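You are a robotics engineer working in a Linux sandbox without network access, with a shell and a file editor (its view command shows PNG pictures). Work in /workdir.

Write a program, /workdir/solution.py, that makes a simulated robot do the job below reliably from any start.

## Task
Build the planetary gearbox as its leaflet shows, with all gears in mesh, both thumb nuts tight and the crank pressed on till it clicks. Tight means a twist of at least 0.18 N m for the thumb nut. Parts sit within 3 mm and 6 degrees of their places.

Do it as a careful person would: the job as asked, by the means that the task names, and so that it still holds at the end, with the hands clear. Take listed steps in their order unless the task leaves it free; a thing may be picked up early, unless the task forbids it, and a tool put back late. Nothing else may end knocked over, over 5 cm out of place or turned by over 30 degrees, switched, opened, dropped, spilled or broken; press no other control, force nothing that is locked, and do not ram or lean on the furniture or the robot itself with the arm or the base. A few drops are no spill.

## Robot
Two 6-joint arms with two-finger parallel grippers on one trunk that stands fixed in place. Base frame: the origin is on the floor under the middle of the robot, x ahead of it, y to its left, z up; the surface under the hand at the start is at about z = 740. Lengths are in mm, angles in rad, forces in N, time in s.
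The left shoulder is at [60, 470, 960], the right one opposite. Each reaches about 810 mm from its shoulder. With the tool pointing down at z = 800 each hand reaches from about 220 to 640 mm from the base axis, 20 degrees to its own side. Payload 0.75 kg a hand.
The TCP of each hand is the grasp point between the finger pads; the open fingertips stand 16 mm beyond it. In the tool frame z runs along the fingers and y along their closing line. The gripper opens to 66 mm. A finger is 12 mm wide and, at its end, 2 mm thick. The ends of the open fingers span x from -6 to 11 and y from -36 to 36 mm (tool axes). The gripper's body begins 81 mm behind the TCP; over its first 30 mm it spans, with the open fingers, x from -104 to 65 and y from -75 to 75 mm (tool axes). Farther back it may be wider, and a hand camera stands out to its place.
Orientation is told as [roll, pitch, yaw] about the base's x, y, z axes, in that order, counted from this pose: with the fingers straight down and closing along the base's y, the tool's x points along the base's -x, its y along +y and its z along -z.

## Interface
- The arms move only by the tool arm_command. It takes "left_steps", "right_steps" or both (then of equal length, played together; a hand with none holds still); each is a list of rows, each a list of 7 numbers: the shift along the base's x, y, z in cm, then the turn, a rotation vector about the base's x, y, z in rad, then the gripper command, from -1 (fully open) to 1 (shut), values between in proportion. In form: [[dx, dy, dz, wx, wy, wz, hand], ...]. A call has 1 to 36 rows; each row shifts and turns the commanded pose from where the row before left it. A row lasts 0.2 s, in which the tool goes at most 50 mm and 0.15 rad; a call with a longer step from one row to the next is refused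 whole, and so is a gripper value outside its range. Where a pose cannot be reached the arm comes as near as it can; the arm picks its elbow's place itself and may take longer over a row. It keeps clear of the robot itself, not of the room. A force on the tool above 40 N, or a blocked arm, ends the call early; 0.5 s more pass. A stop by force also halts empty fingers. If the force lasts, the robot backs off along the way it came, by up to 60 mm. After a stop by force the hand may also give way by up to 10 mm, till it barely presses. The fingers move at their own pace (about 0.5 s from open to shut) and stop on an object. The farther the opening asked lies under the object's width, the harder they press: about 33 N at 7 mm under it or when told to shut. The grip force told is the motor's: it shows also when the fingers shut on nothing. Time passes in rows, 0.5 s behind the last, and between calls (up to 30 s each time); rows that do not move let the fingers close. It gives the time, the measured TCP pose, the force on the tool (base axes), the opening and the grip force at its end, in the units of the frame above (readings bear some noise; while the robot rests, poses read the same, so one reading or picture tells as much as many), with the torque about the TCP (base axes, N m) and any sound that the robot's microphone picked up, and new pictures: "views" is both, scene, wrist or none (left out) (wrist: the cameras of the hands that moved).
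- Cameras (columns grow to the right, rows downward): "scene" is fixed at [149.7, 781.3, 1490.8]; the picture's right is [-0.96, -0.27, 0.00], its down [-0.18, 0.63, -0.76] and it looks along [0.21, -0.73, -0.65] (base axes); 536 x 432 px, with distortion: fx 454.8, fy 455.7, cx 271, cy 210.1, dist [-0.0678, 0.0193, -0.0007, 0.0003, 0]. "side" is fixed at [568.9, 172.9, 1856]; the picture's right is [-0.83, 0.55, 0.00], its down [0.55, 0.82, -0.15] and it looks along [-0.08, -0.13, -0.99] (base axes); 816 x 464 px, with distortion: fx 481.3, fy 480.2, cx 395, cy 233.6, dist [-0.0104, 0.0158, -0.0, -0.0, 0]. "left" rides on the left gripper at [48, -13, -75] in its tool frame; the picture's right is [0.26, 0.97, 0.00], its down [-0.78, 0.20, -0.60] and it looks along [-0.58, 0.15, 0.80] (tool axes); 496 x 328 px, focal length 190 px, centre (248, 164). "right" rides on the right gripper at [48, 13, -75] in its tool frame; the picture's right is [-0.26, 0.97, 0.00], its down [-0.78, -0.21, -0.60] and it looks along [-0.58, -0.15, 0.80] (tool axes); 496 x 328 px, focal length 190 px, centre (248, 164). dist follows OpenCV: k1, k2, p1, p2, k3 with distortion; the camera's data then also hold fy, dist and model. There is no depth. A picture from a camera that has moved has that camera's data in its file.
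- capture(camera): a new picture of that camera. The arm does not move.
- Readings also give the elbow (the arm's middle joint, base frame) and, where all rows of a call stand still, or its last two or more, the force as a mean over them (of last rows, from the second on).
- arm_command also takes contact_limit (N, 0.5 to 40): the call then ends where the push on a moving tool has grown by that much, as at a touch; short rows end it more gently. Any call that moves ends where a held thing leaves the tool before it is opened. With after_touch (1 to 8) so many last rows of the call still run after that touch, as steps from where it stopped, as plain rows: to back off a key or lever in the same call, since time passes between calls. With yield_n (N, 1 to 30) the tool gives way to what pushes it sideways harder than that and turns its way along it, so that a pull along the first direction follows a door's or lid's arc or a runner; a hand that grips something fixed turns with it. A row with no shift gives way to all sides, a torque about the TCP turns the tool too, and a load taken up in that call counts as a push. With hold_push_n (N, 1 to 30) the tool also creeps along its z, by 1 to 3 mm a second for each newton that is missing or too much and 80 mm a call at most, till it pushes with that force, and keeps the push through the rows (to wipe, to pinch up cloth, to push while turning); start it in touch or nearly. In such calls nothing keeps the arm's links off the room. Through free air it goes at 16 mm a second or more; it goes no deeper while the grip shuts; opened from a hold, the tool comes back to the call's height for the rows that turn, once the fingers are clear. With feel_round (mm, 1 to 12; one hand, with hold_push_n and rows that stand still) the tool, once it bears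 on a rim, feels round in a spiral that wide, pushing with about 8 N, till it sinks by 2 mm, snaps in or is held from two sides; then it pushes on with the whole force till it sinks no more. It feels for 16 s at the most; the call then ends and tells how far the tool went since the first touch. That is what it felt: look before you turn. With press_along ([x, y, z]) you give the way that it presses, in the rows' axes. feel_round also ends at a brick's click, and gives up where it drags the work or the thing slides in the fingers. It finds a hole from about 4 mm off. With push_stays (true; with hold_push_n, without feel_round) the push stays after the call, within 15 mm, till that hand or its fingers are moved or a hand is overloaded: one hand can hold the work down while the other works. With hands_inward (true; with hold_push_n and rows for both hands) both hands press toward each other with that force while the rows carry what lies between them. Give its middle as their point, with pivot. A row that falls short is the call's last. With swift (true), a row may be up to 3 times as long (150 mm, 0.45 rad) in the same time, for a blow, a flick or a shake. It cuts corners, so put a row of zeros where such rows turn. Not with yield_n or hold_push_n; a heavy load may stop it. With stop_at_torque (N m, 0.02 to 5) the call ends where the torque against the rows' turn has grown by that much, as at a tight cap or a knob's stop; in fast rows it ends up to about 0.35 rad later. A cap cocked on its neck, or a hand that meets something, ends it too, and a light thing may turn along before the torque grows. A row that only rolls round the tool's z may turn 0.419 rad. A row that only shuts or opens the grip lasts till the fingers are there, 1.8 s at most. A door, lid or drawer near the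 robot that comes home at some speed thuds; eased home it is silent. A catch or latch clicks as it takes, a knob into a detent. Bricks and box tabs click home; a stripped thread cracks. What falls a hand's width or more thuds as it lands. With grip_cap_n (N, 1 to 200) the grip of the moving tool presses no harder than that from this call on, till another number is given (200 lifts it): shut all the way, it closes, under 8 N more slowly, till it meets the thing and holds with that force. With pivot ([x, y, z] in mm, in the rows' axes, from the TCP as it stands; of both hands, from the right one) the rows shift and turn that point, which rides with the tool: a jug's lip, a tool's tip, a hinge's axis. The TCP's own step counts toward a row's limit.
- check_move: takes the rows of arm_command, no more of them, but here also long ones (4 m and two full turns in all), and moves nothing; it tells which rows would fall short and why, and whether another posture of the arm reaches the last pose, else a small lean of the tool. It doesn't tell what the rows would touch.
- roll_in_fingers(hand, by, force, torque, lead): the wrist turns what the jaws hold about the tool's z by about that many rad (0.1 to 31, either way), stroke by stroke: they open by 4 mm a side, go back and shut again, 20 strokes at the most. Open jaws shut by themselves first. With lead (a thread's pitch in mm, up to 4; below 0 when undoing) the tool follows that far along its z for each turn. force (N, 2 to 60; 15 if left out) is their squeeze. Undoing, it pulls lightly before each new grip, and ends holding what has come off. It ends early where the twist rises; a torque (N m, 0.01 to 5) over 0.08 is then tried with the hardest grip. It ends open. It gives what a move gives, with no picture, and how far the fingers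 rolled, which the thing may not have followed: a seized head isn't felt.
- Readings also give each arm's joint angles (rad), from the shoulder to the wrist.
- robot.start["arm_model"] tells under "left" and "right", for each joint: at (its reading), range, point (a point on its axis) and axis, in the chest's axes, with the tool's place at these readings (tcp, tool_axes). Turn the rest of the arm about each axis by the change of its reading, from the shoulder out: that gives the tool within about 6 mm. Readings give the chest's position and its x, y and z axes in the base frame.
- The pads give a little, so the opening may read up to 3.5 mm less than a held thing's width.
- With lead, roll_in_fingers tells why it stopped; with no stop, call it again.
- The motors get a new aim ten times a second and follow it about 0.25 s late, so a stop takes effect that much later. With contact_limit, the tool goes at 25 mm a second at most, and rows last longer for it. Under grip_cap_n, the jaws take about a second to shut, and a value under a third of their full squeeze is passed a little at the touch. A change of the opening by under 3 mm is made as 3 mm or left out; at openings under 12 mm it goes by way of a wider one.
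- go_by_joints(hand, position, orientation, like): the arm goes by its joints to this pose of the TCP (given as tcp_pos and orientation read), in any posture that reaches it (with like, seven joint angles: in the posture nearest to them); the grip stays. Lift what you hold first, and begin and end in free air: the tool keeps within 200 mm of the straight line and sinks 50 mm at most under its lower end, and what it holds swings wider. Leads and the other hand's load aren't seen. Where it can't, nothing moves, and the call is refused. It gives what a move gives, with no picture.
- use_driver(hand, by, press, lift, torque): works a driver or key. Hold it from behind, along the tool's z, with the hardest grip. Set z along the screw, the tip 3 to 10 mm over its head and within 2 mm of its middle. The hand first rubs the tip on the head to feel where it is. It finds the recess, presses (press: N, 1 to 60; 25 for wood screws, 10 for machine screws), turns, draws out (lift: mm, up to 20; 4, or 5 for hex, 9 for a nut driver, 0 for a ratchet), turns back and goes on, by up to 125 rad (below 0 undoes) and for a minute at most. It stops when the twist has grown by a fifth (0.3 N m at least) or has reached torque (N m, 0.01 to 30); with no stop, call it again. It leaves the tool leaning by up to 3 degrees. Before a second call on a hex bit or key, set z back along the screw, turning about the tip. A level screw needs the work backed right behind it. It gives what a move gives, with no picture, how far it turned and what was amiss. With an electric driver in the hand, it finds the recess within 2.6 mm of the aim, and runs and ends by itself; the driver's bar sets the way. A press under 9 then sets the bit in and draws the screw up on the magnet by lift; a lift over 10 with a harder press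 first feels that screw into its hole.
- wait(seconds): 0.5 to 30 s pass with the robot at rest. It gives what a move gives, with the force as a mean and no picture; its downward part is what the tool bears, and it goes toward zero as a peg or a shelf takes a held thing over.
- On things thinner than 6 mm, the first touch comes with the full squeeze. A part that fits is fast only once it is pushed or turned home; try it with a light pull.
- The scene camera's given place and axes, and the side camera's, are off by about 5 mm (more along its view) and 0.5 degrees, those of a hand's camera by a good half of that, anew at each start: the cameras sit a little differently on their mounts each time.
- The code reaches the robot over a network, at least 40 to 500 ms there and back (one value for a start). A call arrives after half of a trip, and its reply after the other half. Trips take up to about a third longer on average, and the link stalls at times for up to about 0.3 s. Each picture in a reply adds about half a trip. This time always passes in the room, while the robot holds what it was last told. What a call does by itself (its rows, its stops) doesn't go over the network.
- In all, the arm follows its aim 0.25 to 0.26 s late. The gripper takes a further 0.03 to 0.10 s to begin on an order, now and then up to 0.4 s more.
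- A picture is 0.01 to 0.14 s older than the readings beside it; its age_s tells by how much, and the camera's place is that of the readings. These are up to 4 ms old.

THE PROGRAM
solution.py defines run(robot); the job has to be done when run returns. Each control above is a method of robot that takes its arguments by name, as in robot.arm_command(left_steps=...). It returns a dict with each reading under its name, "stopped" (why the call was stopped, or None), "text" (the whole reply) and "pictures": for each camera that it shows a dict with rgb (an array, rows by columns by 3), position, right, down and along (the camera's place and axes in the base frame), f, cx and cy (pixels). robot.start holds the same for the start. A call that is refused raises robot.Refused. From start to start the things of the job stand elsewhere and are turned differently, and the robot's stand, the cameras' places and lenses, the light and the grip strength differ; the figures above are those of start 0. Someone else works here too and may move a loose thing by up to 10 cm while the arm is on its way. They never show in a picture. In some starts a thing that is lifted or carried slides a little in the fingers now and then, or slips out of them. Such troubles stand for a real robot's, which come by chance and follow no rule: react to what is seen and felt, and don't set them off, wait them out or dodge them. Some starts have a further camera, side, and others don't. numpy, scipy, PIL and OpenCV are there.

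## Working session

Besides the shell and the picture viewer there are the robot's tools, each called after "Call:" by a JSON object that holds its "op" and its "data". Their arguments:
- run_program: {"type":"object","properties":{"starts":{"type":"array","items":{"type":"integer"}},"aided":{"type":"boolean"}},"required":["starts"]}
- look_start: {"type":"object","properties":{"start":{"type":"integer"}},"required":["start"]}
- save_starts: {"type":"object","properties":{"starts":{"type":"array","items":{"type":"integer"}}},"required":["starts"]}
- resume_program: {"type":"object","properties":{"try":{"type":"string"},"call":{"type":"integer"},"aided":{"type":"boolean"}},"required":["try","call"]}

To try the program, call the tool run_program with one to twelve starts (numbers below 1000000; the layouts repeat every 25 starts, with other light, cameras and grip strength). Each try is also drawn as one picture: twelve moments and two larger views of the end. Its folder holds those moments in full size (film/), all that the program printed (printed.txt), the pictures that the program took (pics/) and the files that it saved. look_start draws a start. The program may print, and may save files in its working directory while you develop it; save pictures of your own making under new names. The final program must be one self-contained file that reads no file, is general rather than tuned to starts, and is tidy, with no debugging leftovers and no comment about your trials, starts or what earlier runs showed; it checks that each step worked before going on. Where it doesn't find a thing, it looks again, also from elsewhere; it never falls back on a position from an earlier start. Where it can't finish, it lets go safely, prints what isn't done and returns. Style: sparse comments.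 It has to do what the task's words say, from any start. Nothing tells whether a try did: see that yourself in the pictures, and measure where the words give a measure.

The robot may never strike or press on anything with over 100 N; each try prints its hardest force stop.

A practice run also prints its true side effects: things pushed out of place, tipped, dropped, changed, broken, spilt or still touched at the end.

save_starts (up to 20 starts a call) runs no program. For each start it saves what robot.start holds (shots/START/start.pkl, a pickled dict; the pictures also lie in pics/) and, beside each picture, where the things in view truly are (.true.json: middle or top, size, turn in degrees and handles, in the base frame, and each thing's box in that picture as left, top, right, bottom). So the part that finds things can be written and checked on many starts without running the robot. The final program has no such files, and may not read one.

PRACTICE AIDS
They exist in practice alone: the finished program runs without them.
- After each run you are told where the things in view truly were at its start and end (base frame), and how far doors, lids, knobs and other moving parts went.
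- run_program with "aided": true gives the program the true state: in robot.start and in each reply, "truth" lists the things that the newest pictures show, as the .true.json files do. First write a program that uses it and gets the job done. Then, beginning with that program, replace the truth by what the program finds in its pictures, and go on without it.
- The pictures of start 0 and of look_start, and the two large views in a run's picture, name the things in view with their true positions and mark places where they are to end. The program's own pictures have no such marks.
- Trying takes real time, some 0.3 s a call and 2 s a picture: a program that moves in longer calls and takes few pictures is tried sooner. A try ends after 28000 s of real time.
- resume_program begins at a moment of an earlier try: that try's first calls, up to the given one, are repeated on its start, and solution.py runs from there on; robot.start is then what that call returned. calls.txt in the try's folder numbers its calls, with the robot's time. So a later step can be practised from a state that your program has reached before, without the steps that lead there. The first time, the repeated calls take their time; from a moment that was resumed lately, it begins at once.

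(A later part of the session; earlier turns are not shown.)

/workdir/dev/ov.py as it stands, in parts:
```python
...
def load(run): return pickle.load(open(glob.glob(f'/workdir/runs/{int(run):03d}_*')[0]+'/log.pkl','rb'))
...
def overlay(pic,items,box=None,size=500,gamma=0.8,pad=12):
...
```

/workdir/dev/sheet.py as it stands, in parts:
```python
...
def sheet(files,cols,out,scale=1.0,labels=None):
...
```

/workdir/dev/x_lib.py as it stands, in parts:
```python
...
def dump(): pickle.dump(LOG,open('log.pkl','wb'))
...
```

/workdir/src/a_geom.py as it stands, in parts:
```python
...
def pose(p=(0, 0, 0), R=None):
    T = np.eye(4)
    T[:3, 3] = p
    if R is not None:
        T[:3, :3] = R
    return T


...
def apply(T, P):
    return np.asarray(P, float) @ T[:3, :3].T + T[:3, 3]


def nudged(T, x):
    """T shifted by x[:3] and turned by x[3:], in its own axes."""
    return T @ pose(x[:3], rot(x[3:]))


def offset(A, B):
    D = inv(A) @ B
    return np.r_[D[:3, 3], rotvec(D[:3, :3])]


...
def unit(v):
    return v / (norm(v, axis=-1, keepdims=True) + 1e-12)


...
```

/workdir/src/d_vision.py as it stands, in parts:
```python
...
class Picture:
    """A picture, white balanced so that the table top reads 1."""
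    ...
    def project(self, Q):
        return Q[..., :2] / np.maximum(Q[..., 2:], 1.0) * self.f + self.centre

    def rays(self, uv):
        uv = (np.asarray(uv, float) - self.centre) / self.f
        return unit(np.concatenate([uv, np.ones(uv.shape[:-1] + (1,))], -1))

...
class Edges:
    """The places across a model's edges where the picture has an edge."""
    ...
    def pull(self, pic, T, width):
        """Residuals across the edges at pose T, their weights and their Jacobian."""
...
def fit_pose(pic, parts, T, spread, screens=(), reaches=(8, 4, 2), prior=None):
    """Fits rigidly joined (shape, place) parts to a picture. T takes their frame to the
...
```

View /workdir/start0/pics/000_scene.png

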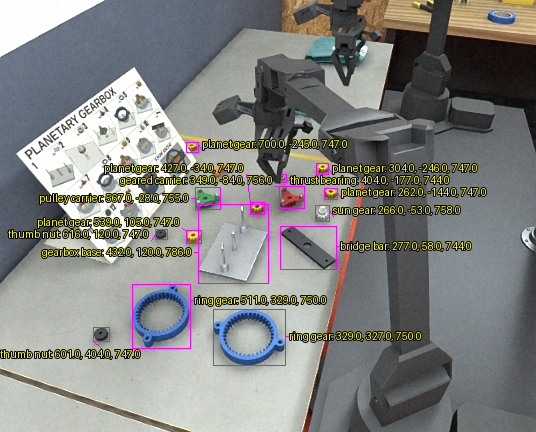

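View /workdir/start0/pics/000_side.png

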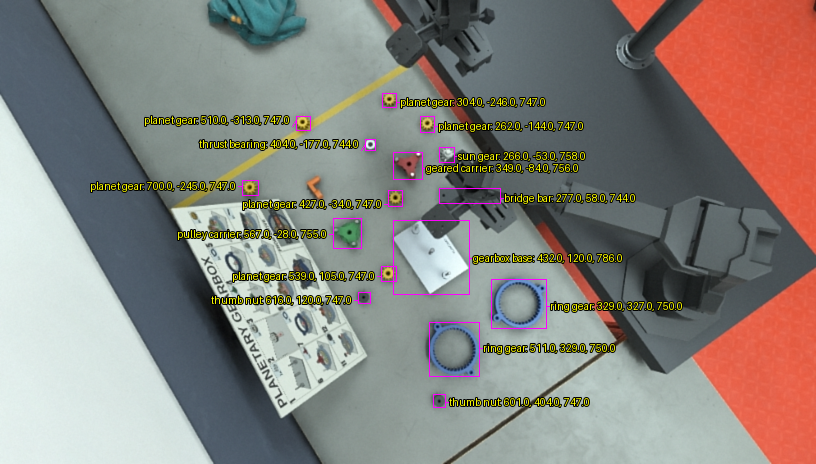

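```bash
cd /workdir; python3 - <<'E'
import json
d=json.load(open('shots/0/pics/000_side.true.json')) if __import__('os').path.exists('shots/0/pics/000_side.true.json') else None
import glob
print(glob.glob('shots/0/pics/*'))
print(json.dumps(d)[:3500])
E
cat runs/008_start25/calls.txt | tail -5; ls runs/008_start25 runs/008_start25/film
```

```text
['shots/0/pics/000_scene.png', 'shots/0/pics/000_left.json', 'shots/0/pics/000_left.png', 'shots/0/pics/000_side.true.json', 'shots/0/pics/000_scene.json', 'shots/0/pics/000_scene.true.json', 'shots/0/pics/000_right.true.json', 'shots/0/pics/000_right.png', 'shots/0/pics/000_left.true.json', 'shots/0/pics/000_side.json', 'shots/0/pics/000_right.json', 'shots/0/pics/000_side.png']
{"time_s": 0.0, "things": [{"name": "gearbox base", "centre": [432.0, 120.0, 786.0], "size": [156.0, 110.0, 92.0], "yaw": -90.0, "tilt": 0, "foot_top_z": [740.0, 832.0], "box": [393, 220, 469, 294]}, {"name": "thrust bearing", "centre": [404.0, -177.0, 744.0], "size": [24.0, 24.0, 9.0], "yaw": -72.0, "tilt": 0, "foot_top_z": [740.0, 749.0], "box": [365, 139, 375, 150]}, {"name": "pulley carrier", "centre": [567.0, -28.0, 755.0], "size": [61.0, 70.0, 30.0], "yaw": -41.0, "tilt": 0, "foot_top_z": [740.0, 770.0], "box": [333, 218, 361, 248]}, {"name": "geared carrier", "centre": [349.0, -84.0, 756.0], "size": [61.0, 70.0, 33.0], "yaw": -170.0, "tilt": 0, "foot_top_z": [740.0, 773.0], "box": [393, 152, 422, 179]}, {"name": "ring gear", "centre": [511.0, 329.0, 750.0], "size": [141.0, 108.0, 20.0], "yaw": -87.0, "tilt": 0, "foot_top_z": [740.0, 760.0], "box": [429, 322, 479, 376]}, {"name": "ring gear", "centre": [329.0, 327.0, 750.0], "size": [141.0, 108.0, 20.0], "yaw": 179.0, "tilt": 0, "foot_top_z": [740.0, 760.0], "box": [491, 279, 546, 328]}, {"name":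 "planet gear", "centre": [304.0, -246.0, 747.0], "size": [34.0, 34.0, 14.0], "yaw": 129.0, "tilt": 0, "foot_top_z": [740.0, 754.0], "box": [382, 93, 396, 107]}, {"name": "planet gear", "centre": [427.0, -34.0, 747.0], "size": [34.0, 34.0, 14.0], "yaw": 115.0, "tilt": 0, "foot_top_z": [740.0, 754.0], "box": [388, 190, 402, 206]}, {"name": "planet gear", "centre": [262.0, -144.0, 747.0], "size": [34.0, 34.0, 14.0], "yaw": -36.0, "tilt": 0, "foot_top_z": [740.0, 754.0], "box": [420, 116, 434, 132]}, {"name": "planet gear", "centre": [700.0, -245.0, 747.0], "size": [34.0, 34.0, 14.0], "yaw": 43.0, "tilt": 0, "foot_top_z": [740.0, 754.0], "box": [242, 180, 258, 195]}, {"name": "planet gear", "centre": [539.0, 105.0, 747.0], "size": [34.0, 34.0, 14.0], "yaw": -149.0, "tilt": 0, "foot_top_z": [740.0, 754.0], "box": [381, 266, 396, 281]}, {"name": "planet gear", "centre": [510.0, -313.0, 747.0], "size": [34.0, 34.0, 14.0], "yaw": -107.0, "tilt": 0, "foot_top_z": [740.0, 754.0], "box": [296, 116, 310, 130]}, {"name": "sun gear", "centre": [266.0, -53.0, 758.0], "size": [34.0, 34.0, 36.0], "yaw": -27.0, "tilt": 0, "foot_top_z": [740.0, 776.0], "box": [439, 147, 454, 162]}, {"name": "bridge bar", "centre": [277.0, 58.0, 744.0], "size": [144.0, 36.0, 8.0], "yaw": -34.0, "tilt": 0, "foot_top_z": [740.0, 748.0], "box": [439, 188, 500, 203]}, {"name": "thumb nut", "centre": [601.0, 404.0, 747.0], "size": [26.0, 26.0, 14.0], "yaw": -176.0, "tilt": 0, "foot_top_z": [740.0, 754.0], "box": [433, 394, 445, 407]}, {"name": "thumb nut", "centre": [616.0, 120.0, 747.0], "size": [26.0, 26.0, 14.0], "yaw": 6.0, "tilt": 0, "foot_top_z": [740.0, 754.0], "box": [358, 292, 370, 303]}]}
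40 62.7 s arm_command
41 65.0 s arm_command
42 67.8 s arm_command
43 69.3 s arm_command
44 70.8 s arm_command
runs/008_start25:
calls.txt
film
film.png
log.pkl
pics
printed.txt
solution.py

runs/008_start25/film:
00_0s.png
01_6s.png
02_13s.png
03_23s.png
04_29s.png
05_35s.png
06_41s.png
07_46s.png
08_52s.png
09_63s.png
10_68s.png
11_71s.png
```

```bash
cd /workdir; cat dev/sheet.py; python3 - <<'E'
import sys;sys.path.insert(0,'dev')
from ov import *
L=load(8)
ims=[]
for i,r in enumerate(L):
    if r.get('tag')=='fing': print(i,r['hand'],r[r['hand']+'_gripper_width'],list(r['pictures']))
F=[r for r in L if r.get('tag')=='fing' and r['hand']=='left']
for k in (0,2,4,5):
    im=F[k]['pictures']['left']['rgb'][:,:,::-1]
    im=(255*(im/255.)**0.6).astype(np.uint8)
    ims.append(cv2.resize(im,None,fx=1.6,fy=1.6,interpolation=cv2.INTER_CUBIC))
cv2.imwrite('dev/v/a.png',np.vstack([np.hstack(ims[:2]),np.hstack(ims[2:])]))
E
```

```text
import cv2,sys,numpy as np
def sheet(files,cols,out,scale=1.0,labels=None):
    ims=[cv2.imread(f) if isinstance(f,str) else f for f in files]
    ims=[cv2.resize(i,None,fx=scale,fy=scale,interpolation=cv2.INTER_AREA if scale<1 else cv2.INTER_CUBIC) for i in ims]
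    h=max(i.shape[0] for i in ims);w=max(i.shape[1] for i in ims)
    rows=(len(ims)+cols-1)//cols
    S=np.zeros((rows*h,cols*w,3),np.uint8)
    for k,i in enumerate(ims):
        i=i.copy()
        if labels: cv2.putText(i,str(labels[k]),(3,14),0,0.5,(0,0,255),1)
        S[k//cols*h:k//cols*h+i.shape[0],k%cols*w:k%cols*w+i.shape[1]]=i
    cv2.imwrite(out,S)
if __name__=='__main__':
    sheet(sys.argv[4:],int(sys.argv[1]),sys.argv[3],float(sys.argv[2]),[f.split('/')[-1][:-4] if 'shots' not in f else f.split('/')[1] for f in sys.argv[4:]])
0 left 66.0 ['left']
1 right 66.0 ['right']
2 left 49.9 ['left']
3 right 49.9 ['right']
4 left 33.0 ['left']
5 right 33.0 ['right']
6 left 19.9 ['left']
7 right 19.9 ['right']
8 left 10.0 ['left']
9 right 10.0 ['right']
10 left 0.0 ['left']
11 right 0.0 ['right']
```

View /workdir/dev/v/a.png

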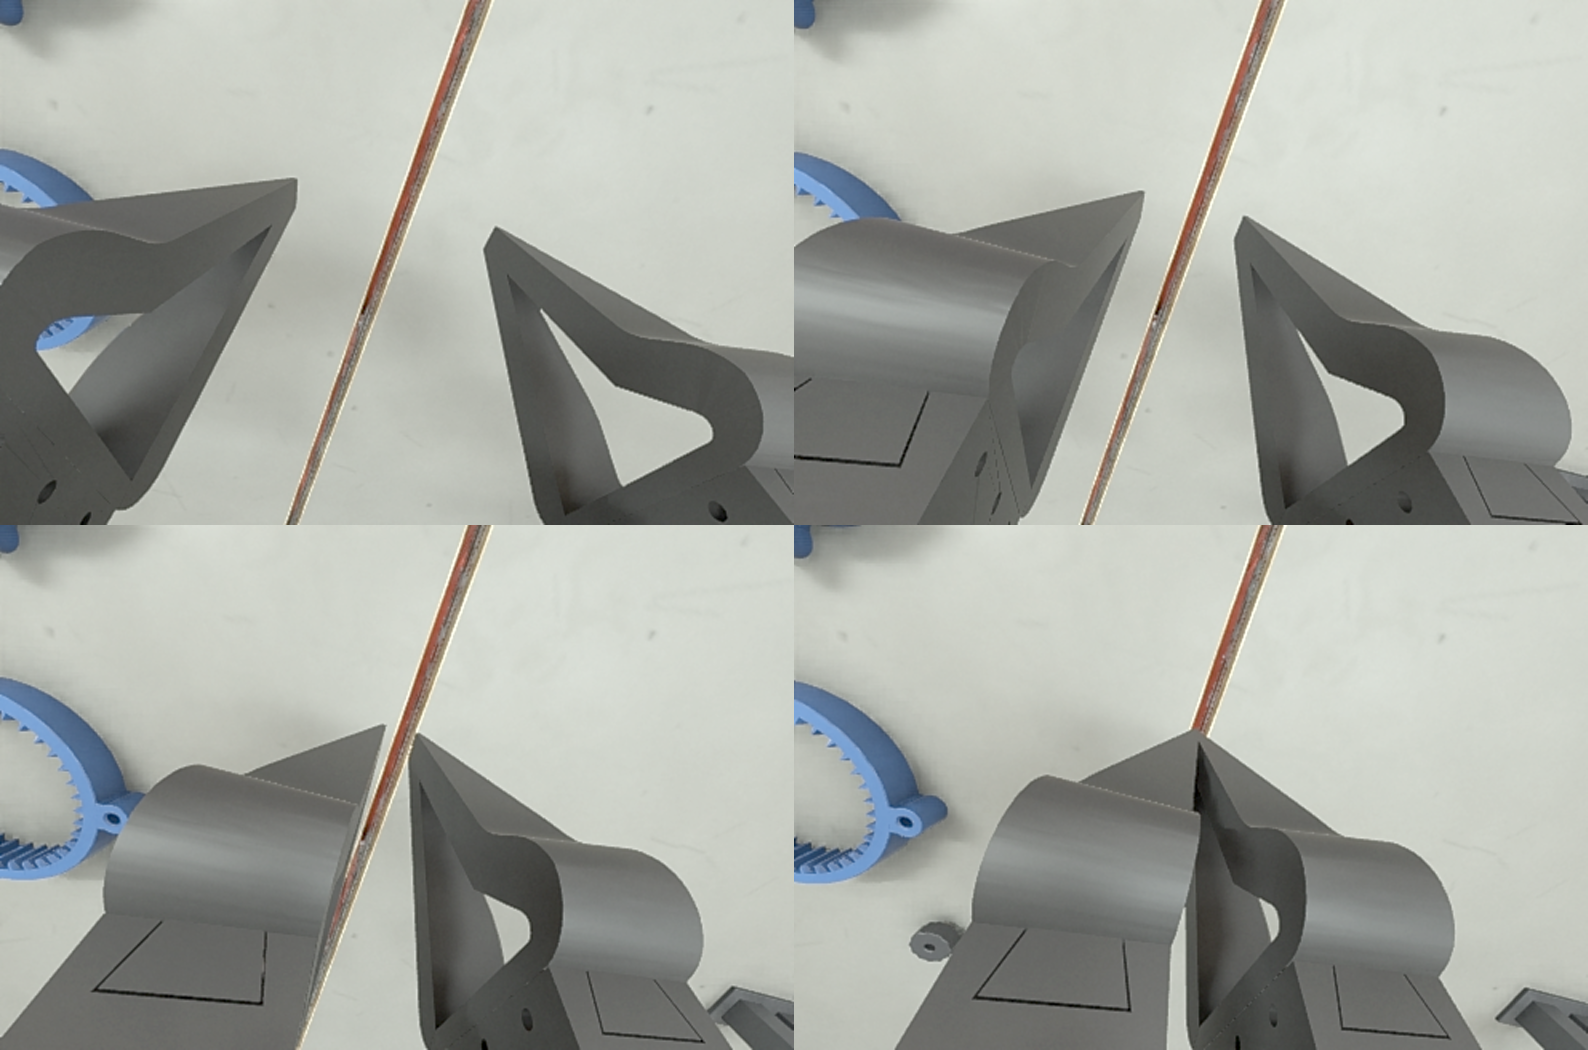

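```bash
cd /workdir; cat > dev/fing0.py <<'E'
import sys;sys.path.insert(0,'dev')
from ov import *
L=load(8)
F=[r for r in L if r.get('tag')=='fing' and r['hand']=='left']
r=F[0];pic=Picture(r['pictures']['left'])
Tt=pose(r['left_tcp_pos'],Rotation.from_euler('xyz',r['left_orientation']).as_matrix()@DOWN)
M=inv(Tt)@pic.read;print(M)
# features: list of (side, opening, u, v) in 1.6x sheet coordinates
def px(u,v): return np.array([(u%794+.5)/1.6-.5,(v%525+.5)/1.6-.5])
feats={'tipA':[(1,66,496,227),(1,33,1244,216),(1,10,417,733),(-1,66,297,179),(-1,33,1143,191),(-1,10,385,725)],
'tipB':[(1,66,484,252),(1,33,1234,241),(1,10,409,758),(-1,66,296,205),(-1,33,1142,216)],
'win':[(1,66,508,275),(1,33,1249,262),(1,10,417,776),(-1,66,271,225),(-1,33,1127,238)],
'knee':[(1,66,633,333),(1,33,1337,319),(1,10,488,829),(-1,66,160,243),(-1,33,1076,267)],
'winlow':[(1,66,565,518),(1,33,1279,514),(1,10,437,1031),(-1,66,130,483),(-1,33,1031,503)],
'bulge_in':[(1,33,1427,452),(1,10,549,967),(1,0,1291,962),(-1,33,990,402),(-1,10,336,939),(-1,0,1171,945)],
'bulge_out':[(1,33,1563,468),(1,10,694,983),(1,0,1441,979),(-1,10,107,913),(-1,0,974,921)],
}
def res(x):
    C=nudged(pose(x[:3])@M,np.r_[0,0,0,x[3:6]]);out=list(x[3:6]/0.005)+[x[0]*.01,x[2]*.01]
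    for k,(n,f) in enumerate(feats.items()):
        X=x[6+3*k:9+3*k]
        for s,w,u,v in f: out+=list(pic.project(apply(inv(C),[X[0],s*(w/2+X[1]),X[2]]))-px(u,v))
    return np.array(out)
s=least_squares(res,np.r_[np.zeros(6),np.tile([0,0,-30.],len(feats))]);print(s.x[:6],np.abs(s.fun).max())
for k,n in enumerate(feats): print(n,s.x[6+3*k:9+3*k])
C=nudged(pose(s.x[:3])@M,np.r_[0,0,0,s.x[3:6]])
def on_y(u,v,y): d=C[:3,:3]@pic.rays(px(u,v));return C[:3,3]+d*(y-C[1,3])/d[1]
for u,v in[(496,227),(484,252),(536,505),(633,333),(670,338),(700,344),(730,360),(750,380),(763,420),(750,460),(735,472)]: print(u,v,on_y(u,v,33))
for u,v in[(1337,319),(1380,322),(1410,333),(1435,362),(1445,405),(1440,435),(1427,452),(1460,524),(1252,500)]: print(u,v,on_y(u,v,16.5))
E
python3 dev/fing0.py
```

```text
[[  0.26  -0.78  -0.58  48.42]
 [  0.97   0.21   0.15 -12.28]
 [  0.    -0.6    0.8  -74.45]
 [  0.     0.     0.     1.  ]]
[-0.02 -0.21  0.08 -0.    0.    0.01] 5.460712885232965
tipA [ 7.09  0.14 14.76]
tipB [-1.1  -0.68 12.42]
win [ 1.66  1.14 -3.76]
knee [ 17.99   5.3  -38.97]
winlow [-18.51   6.56 -56.44]
bulge_in [ 18.84   6.39 -59.89]
bulge_out [ 19.32  24.69 -60.04]
496 227 [ 7.11 33.   14.17]
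484 252 [-2.92 33.   13.5 ]
536 505 [-16.87  33.   -54.86]
633 333 [ 21.45  33.   -42.84]
670 338 [ 25.23  33.   -46.84]
700 344 [ 27.56  33.   -49.65]
730 360 [ 28.71  33.   -52.83]
750 380 [ 28.65  33.   -55.37]
763 420 [ 26.66  33.   -58.79]
750 460 [ 22.77  33.   -61.15]
735 472 [ 20.59  33.   -61.54]
1337 319 [ 21.8   16.5  -43.96]
1380 322 [ 27.46  16.5  -49.51]
1410 333 [ 29.74  16.5  -53.06]
1435 362 [ 30.02  16.5  -56.84]
1445 405 [ 28.27  16.5  -60.15]
1440 435 [ 26.13  16.5  -61.8 ]
1427 452 [ 23.95  16.5  -62.37]
1460 524 [ 23.24  16.5  -67.39]
1252 500 [-16.93  16.5  -55.1 ]
```

```bash
cd /workdir; python3 - <<'E'
import sys;sys.path.insert(0,'dev')
from ov import *
L=load(8)
ims=[]
F=[r for r in L if r.get('tag')=='fing' and r['hand']=='left']
for k,(u,v) in((0,(175,135)),(0,(320,165)),(4,(250,160)),(5,(250,160))):
    im=F[k]['pictures']['left']['rgb'][v-40:v+40,u-40:u+40,::-1]
    im=(255*(im/255.)**0.6).astype(np.uint8)
    ims.append(cv2.resize(im,None,fx=5,fy=5,interpolation=cv2.INTER_CUBIC))
O=[r for r in L if r.get('tag')=='other']
row=[]
for r in O:
    im=r['pictures']['left']['rgb'][:,:,::-1];im=(255*(im/255.)**0.6).astype(np.uint8)
    row.append(cv2.resize(im,(533,352),interpolation=cv2.INTER_CUBIC))
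row=np.hstack(row);row=np.pad(row,((0,0),(0,1),(0,0)))
cv2.imwrite('dev/v/a.png',np.vstack([np.hstack(ims),row]))
E
```

```text
(no output)
```

View /workdir/dev/v/a.png

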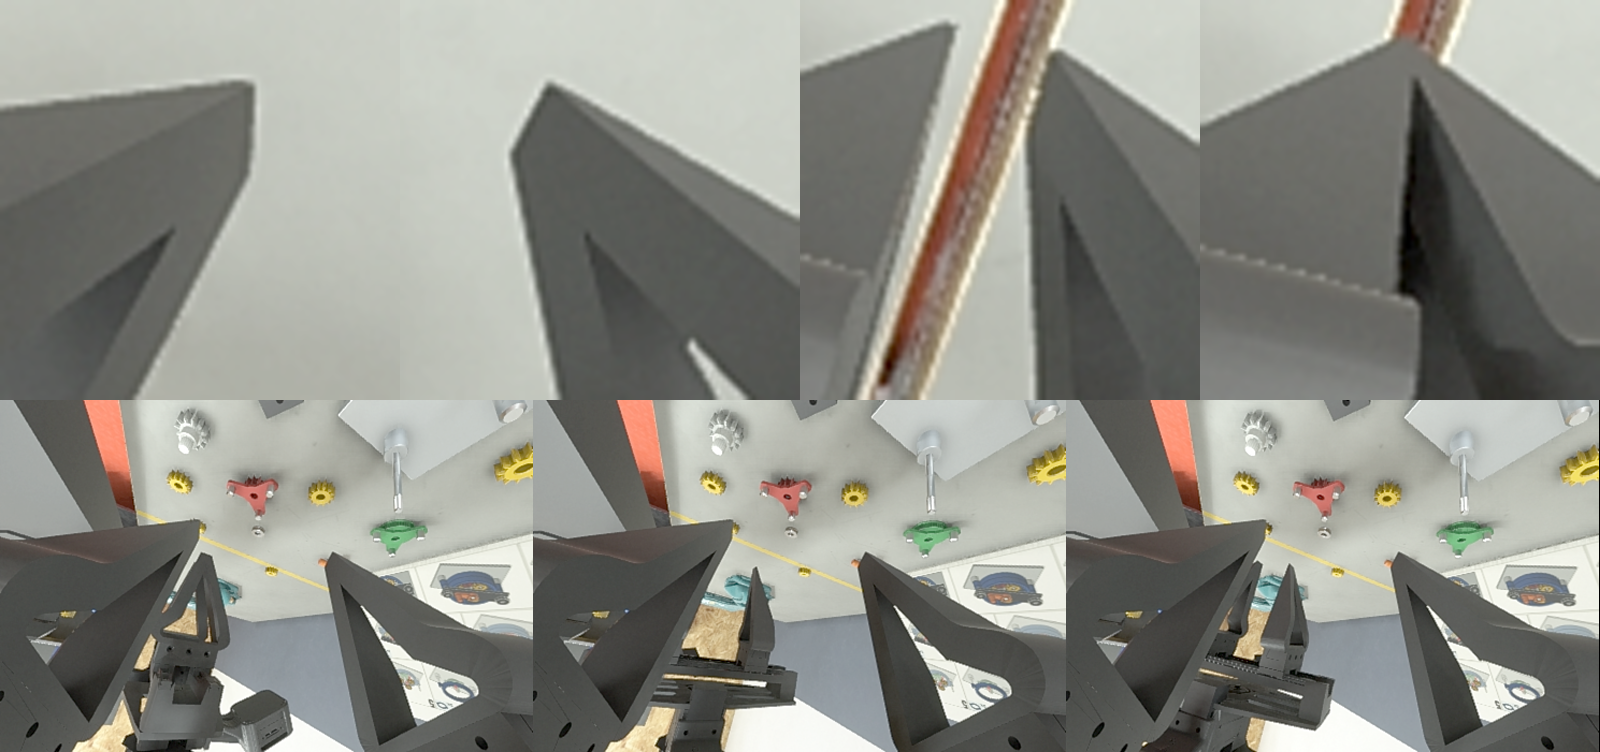

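```bash
cd /workdir; cat > dev/fing1.py <<'E'
import sys;sys.path.insert(0,'dev')
from ov import *
class Wire:
    paint='black'
    def __init__(s,V):
        rows=[]
        for a,b,out in V:
            n=int(norm(b-a)/1.2);t=((np.arange(n)+.5)/n)[:,None]
            rows.append(np.c_[a+t*(b-a),np.tile(np.r_[unit(b-a),out],(n,1))])
        s.E=np.vstack(rows)
    def outline(s,eye): return s.E[:,:3],s.E[:,3:6],s.E[:,6:],np.ones(len(s.E),bool)
    def blocks_rays(s,e,P): return np.zeros(len(P),bool)
def segs(x,w):
    out=[]
    for s in(-1,1):
        f=lambda X,Y,Z:np.array([X,s*(w/2+Y),Z])
        out+=[(f(x[0],x[1],12),f(x[2],x[3],-25),np.array([1,s*.5,0])),(f(x[4],x[5],11),f(x[6],x[7],-30),np.array([-1,-s*.5,0])),(f(0,x[8],x[9]),f(6,x[8],x[10]),UP)]
    return out
def toolpose(r,h): return pose(r[h+'_tcp_pos'],Rotation.from_euler('xyz',r[h+'_orientation']).as_matrix()@DOWN)
groups=[]
L=load(8)
for h in('left','right'):
    groups.append([(Picture(r['pictures'][h]),r[h+'_gripper_width'],toolpose(r,h)) for r in L if r.get('tag')=='fing' and r['hand']==h and r[h+'_gripper_width']>45])
for s in range(40):
    r=pickle.load(open(f'shots/{s}/start.pkl','rb'))
    for h in('left','right'): groups.append([(Picture(r['pictures'][h]),r[h+'_gripper_width'],toolpose(r,h))])
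Ms=[inv(g[0][2])@g[0][0].read for g in groups]
print(np.mean(Ms[2::2],0),np.mean(Ms[3::2],0),np.std(Ms[2::2],0))
x=np.array([7.5,2,15,14,-2,0,-11,4,0,13,14.]);Ts=[inv(M) for M in Ms];sp=[3,3,3,.005,.005,.005]
for it in range(7):
    H=np.diag(np.full(11,1/3.**2));b=np.zeros(11);sc=[]
    for k,g in enumerate(groups):
        best=None
        for pic,w,_ in g[:1]:
            for d in ([(0,0)] if it else [(0,0),(4,0),(-4,0),(0,4),(0,-4)]):
                f=fit_pose(pic,[(Wire(segs(x,w)),np.eye(4))],nudged(Ts[k],np.r_[d,0,0,0,0]),sp,prior=inv(Ms[k]),reaches=(10,5,2) if it<2 else (3,2))
                if best is None or f.score>best.score: best=f
        Ts[k]=best.T;sc.append(best.score)
        A=np.diag(np.r_[np.zeros(11),1/np.square(sp)]);c=np.r_[np.zeros(11),offset(Ts[k],inv(Ms[k]))/np.square(sp)]
        for pic,w,_ in g:
            # residuals with derivative by the shape's numbers
            V=segs(x,w);E=Edges(pic,Ts[k],[(Wire(V),np.eye(4))],[],3)
            r,wt,J,near=E.pull(pic,Ts[k],1.0)
            W0=Wire(V).E[:,:3];idx=[np.argmin(norm(W0-p,axis=1)) for p in E.P];Jx=[]
            for j in range(11):
                d=np.zeros(11);d[j]=1e-3;W1=Wire(segs(x+d,w)).E[:,:3]
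                Jx.append((((W1-W0)[idx]*J[:,:3]).sum(1)/1e-3) if len(W1)==len(W0) else np.zeros(len(idx)))
            JJ=np.c_[np.array(Jx).T,J];A+=JJ.T@(JJ*wt[:,None]);c+=JJ.T@(wt*r)
        if best.score>0.4:
            S=A[:11,11:]@np.linalg.inv(A[11:,11:]);H+=A[:11,:11]-S@A[11:,:11];b+=c[:11]-S@c[11:]
    x=x+np.linalg.solve(H,b)
    O=np.array([inv(T)[:3,3]-M[:3,3] for T,M in zip(Ts,Ms)])
    print(x,np.percentile(sc,[0,10,50]),O.mean(0),O.std(0),O[:2].ravel())
ims=[overlay(groups[k][0][0],[(Wire(segs(x,66)),Ts[k])],size=400) for k in list(np.argsort(sc)[:4])+[0,1,2,3]]
sheet(ims,4,'dev/v/a.png')
E
python3 dev/fing1.py
```

```text
[[  0.26  -0.78  -0.58  48.1 ]
 [  0.97   0.21   0.15 -12.75]
 [ -0.    -0.6    0.8  -74.52]
 [  0.     0.     0.     1.  ]] [[ -0.26  -0.78  -0.58  48.06]
 [  0.97  -0.21  -0.15  12.75]
 [ -0.    -0.6    0.8  -74.77]
 [  0.     0.     0.     1.  ]] [[0.   0.   0.   0.56]
 [0.   0.   0.   0.35]
 [0.   0.   0.   0.55]
 [0.   0.   0.   0.  ]]
[  8.59   3.38  16.49  17.94  -2.73   0.33 -13.84   3.3   -0.99  20.44  21.5 ] [0.41 0.51 0.54] [  0.47   0.02 -11.4 ] [2.05 2.22 2.56] [  1.52  -0.52 -10.84   3.03  -2.34 -11.38]
[  8.53   4.51  16.24  19.82  -3.32   0.29 -17.63   4.2   -1.28  23.62  24.42] [0.66 0.79 0.84] [ 1.19 -0.07 -3.68] [2.16 2.07 2.78] [ 2.45 -0.06 -3.27  3.74 -2.98 -3.79]
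[  8.41   4.89  16.09  20.3   -4.06   0.6  -18.5    4.52  -1.28  23.79  25.11] [0.69 0.82 0.88] [ 0.17 -0.07 -0.38] [2.18 2.05 2.79] [ 1.46 -0.36  0.03  2.84 -2.8  -0.56]
[  8.38   4.96  16.05  20.39  -4.18   0.64 -18.63   4.57  -1.4   23.34  25.01] [0.69 0.82 0.88] [ 0.03 -0.07 -0.02] [2.19 2.05 2.81] [ 1.33 -0.47  0.39  2.72 -2.7  -0.22]
[  8.37   4.99  16.04  20.43  -4.21   0.66 -18.67   4.58  -1.57  22.88  24.65] [0.69 0.82 0.88] [-0.   -0.07  0.02] [2.19 2.05 2.81] [ 1.3  -0.48  0.43  2.7  -2.69 -0.18]
[  8.36   4.99  16.04  20.42  -4.21   0.66 -18.67   4.58  -1.75  22.45  24.24] [0.69 0.82 0.88] [-0.01 -0.07  0.02] [2.2  2.05 2.81] [ 1.3  -0.49  0.43  2.7  -2.69 -0.17]
[  8.36   4.99  16.04  20.42  -4.21   0.66 -18.66   4.58  -1.93  22.2   23.76] [0.69 0.82 0.88] [-0.01 -0.07  0.02] [2.2  2.05 2.81] [ 1.29 -0.49  0.43  2.69 -2.69 -0.17]
```

View /workdir/dev/v/a.png

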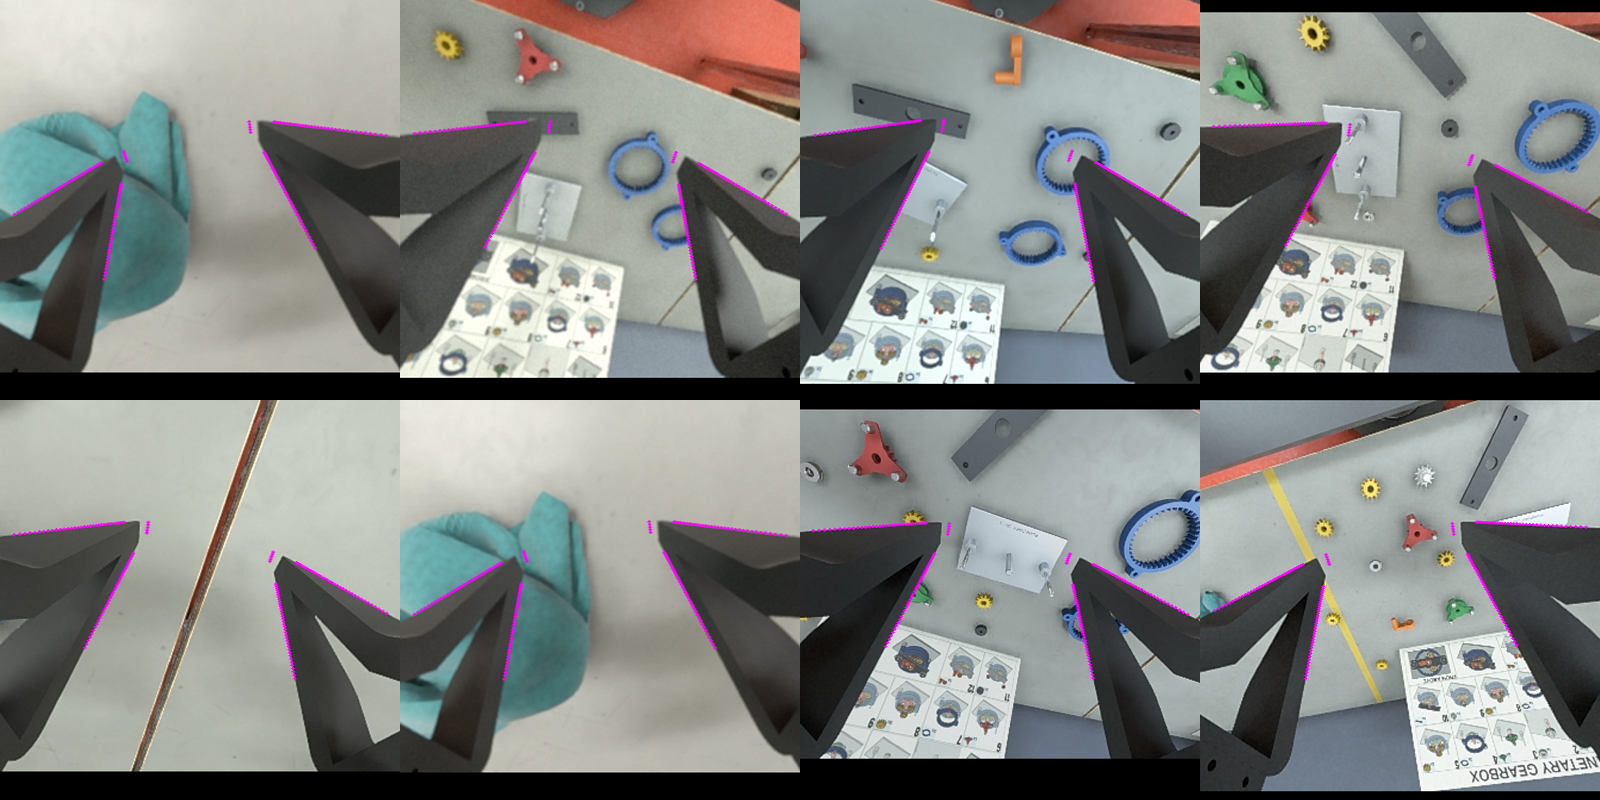

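```bash
cd /workdir; python3 - <<'E'
s=open('dev/fing1.py').read()
s=s.replace("def segs(x,w):","def segs(x,w,cy=0):")
s=s.replace("""        out+=[(f(x[0],x[1],12),f(x[2],x[3],-25),np.array([1,s*.5,0])),(f(x[4],x[5],11),f(x[6],x[7],-30),np.array([-1,-s*.5,0])),(f(0,x[8],x[9]),f(6,x[8],x[10]),UP)]""",
"""        out+=[(f(x[0],x[1],12),f(x[2],x[3],-20),np.array([1,s*.5,0]))]
        if w>45 or (w>15 and s*cy<0): out+=[(f(x[4],x[5],11),f(x[6],x[7],-30),np.array([-1,-s*.5,0]))]""")
s=s.replace(" and r[h+'_gripper_width']>45","")
s=s.replace("V=segs(x,w);","cy=Ms[k][1,3];V=segs(x,w,cy);").replace("segs(x+d,w)","segs(x+d,w,cy)")
s=s.replace("x=np.array([7.5,2,15,14,-2,0,-11,4,0,13,14.])","x=np.array([8,3.5,15,16,-3.5,0.4,-17,4.4,0,13,14.])").replace("range(7)","range(9)")
s=s.replace("A+=JJ.T@(JJ*wt[:,None]);c+=JJ.T@(wt*r)","A+=JJ.T@(JJ*wt[:,None])*(4 if k<2 else 1);c+=JJ.T@(wt*r)*(4 if k<2 else 1)")
s=s.replace("E=Edges(pic,Ts[k],[(Wire(V),np.eye(4))],[],3)","E=Edges(pic,Ts[k],[(Wire(V),np.eye(4))],[],6 if it<3 else 3)").replace("E.pull(pic,Ts[k],1.0)","E.pull(pic,Ts[k],3.0 if it<3 else 1.0)")
s=s[:s.index("ims=[")]+"""ims=[overlay(groups[k][j][0],[(Wire(segs(x,groups[k][j][1],Ms[k][1,3])),Ts[k])],size=400) for k in(0,1) for j in(1,2,3,5)]
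sheet(ims,4,'dev/v/a.png')
pickle.dump((x,Ts,Ms),open('dev/fing.pkl','wb'))
"""
open('dev/fing1.py','w').write(s)
E
python3 dev/fing1.py | tail -4
```

```text
[  8.95   3.07  15.5   16.69  -4.07   0.6  -18.15   4.34   0.    13.    14.  ] [0.71 0.88 0.94] [-0.02 -0.07  0.  ] [2.18 2.05 2.82] [ 1.25 -0.56  0.32  2.68 -2.62 -0.35]
[  8.95   3.07  15.5   16.69  -4.08   0.6  -18.15   4.34   0.    13.    14.  ] [0.71 0.88 0.94] [-0.02 -0.07  0.  ] [2.18 2.05 2.82] [ 1.25 -0.56  0.32  2.68 -2.62 -0.35]
[  8.95   3.07  15.5   16.69  -4.07   0.6  -18.15   4.34   0.    13.    14.  ] [0.71 0.88 0.94] [-0.02 -0.07  0.  ] [2.18 2.05 2.82] [ 1.25 -0.56  0.32  2.68 -2.62 -0.35]
[  8.95   3.07  15.5   16.69  -4.07   0.6  -18.15   4.34   0.    13.    14.  ] [0.71 0.88 0.94] [-0.02 -0.07  0.  ] [2.18 2.05 2.82] [ 1.24 -0.56  0.32  2.68 -2.62 -0.35]
```

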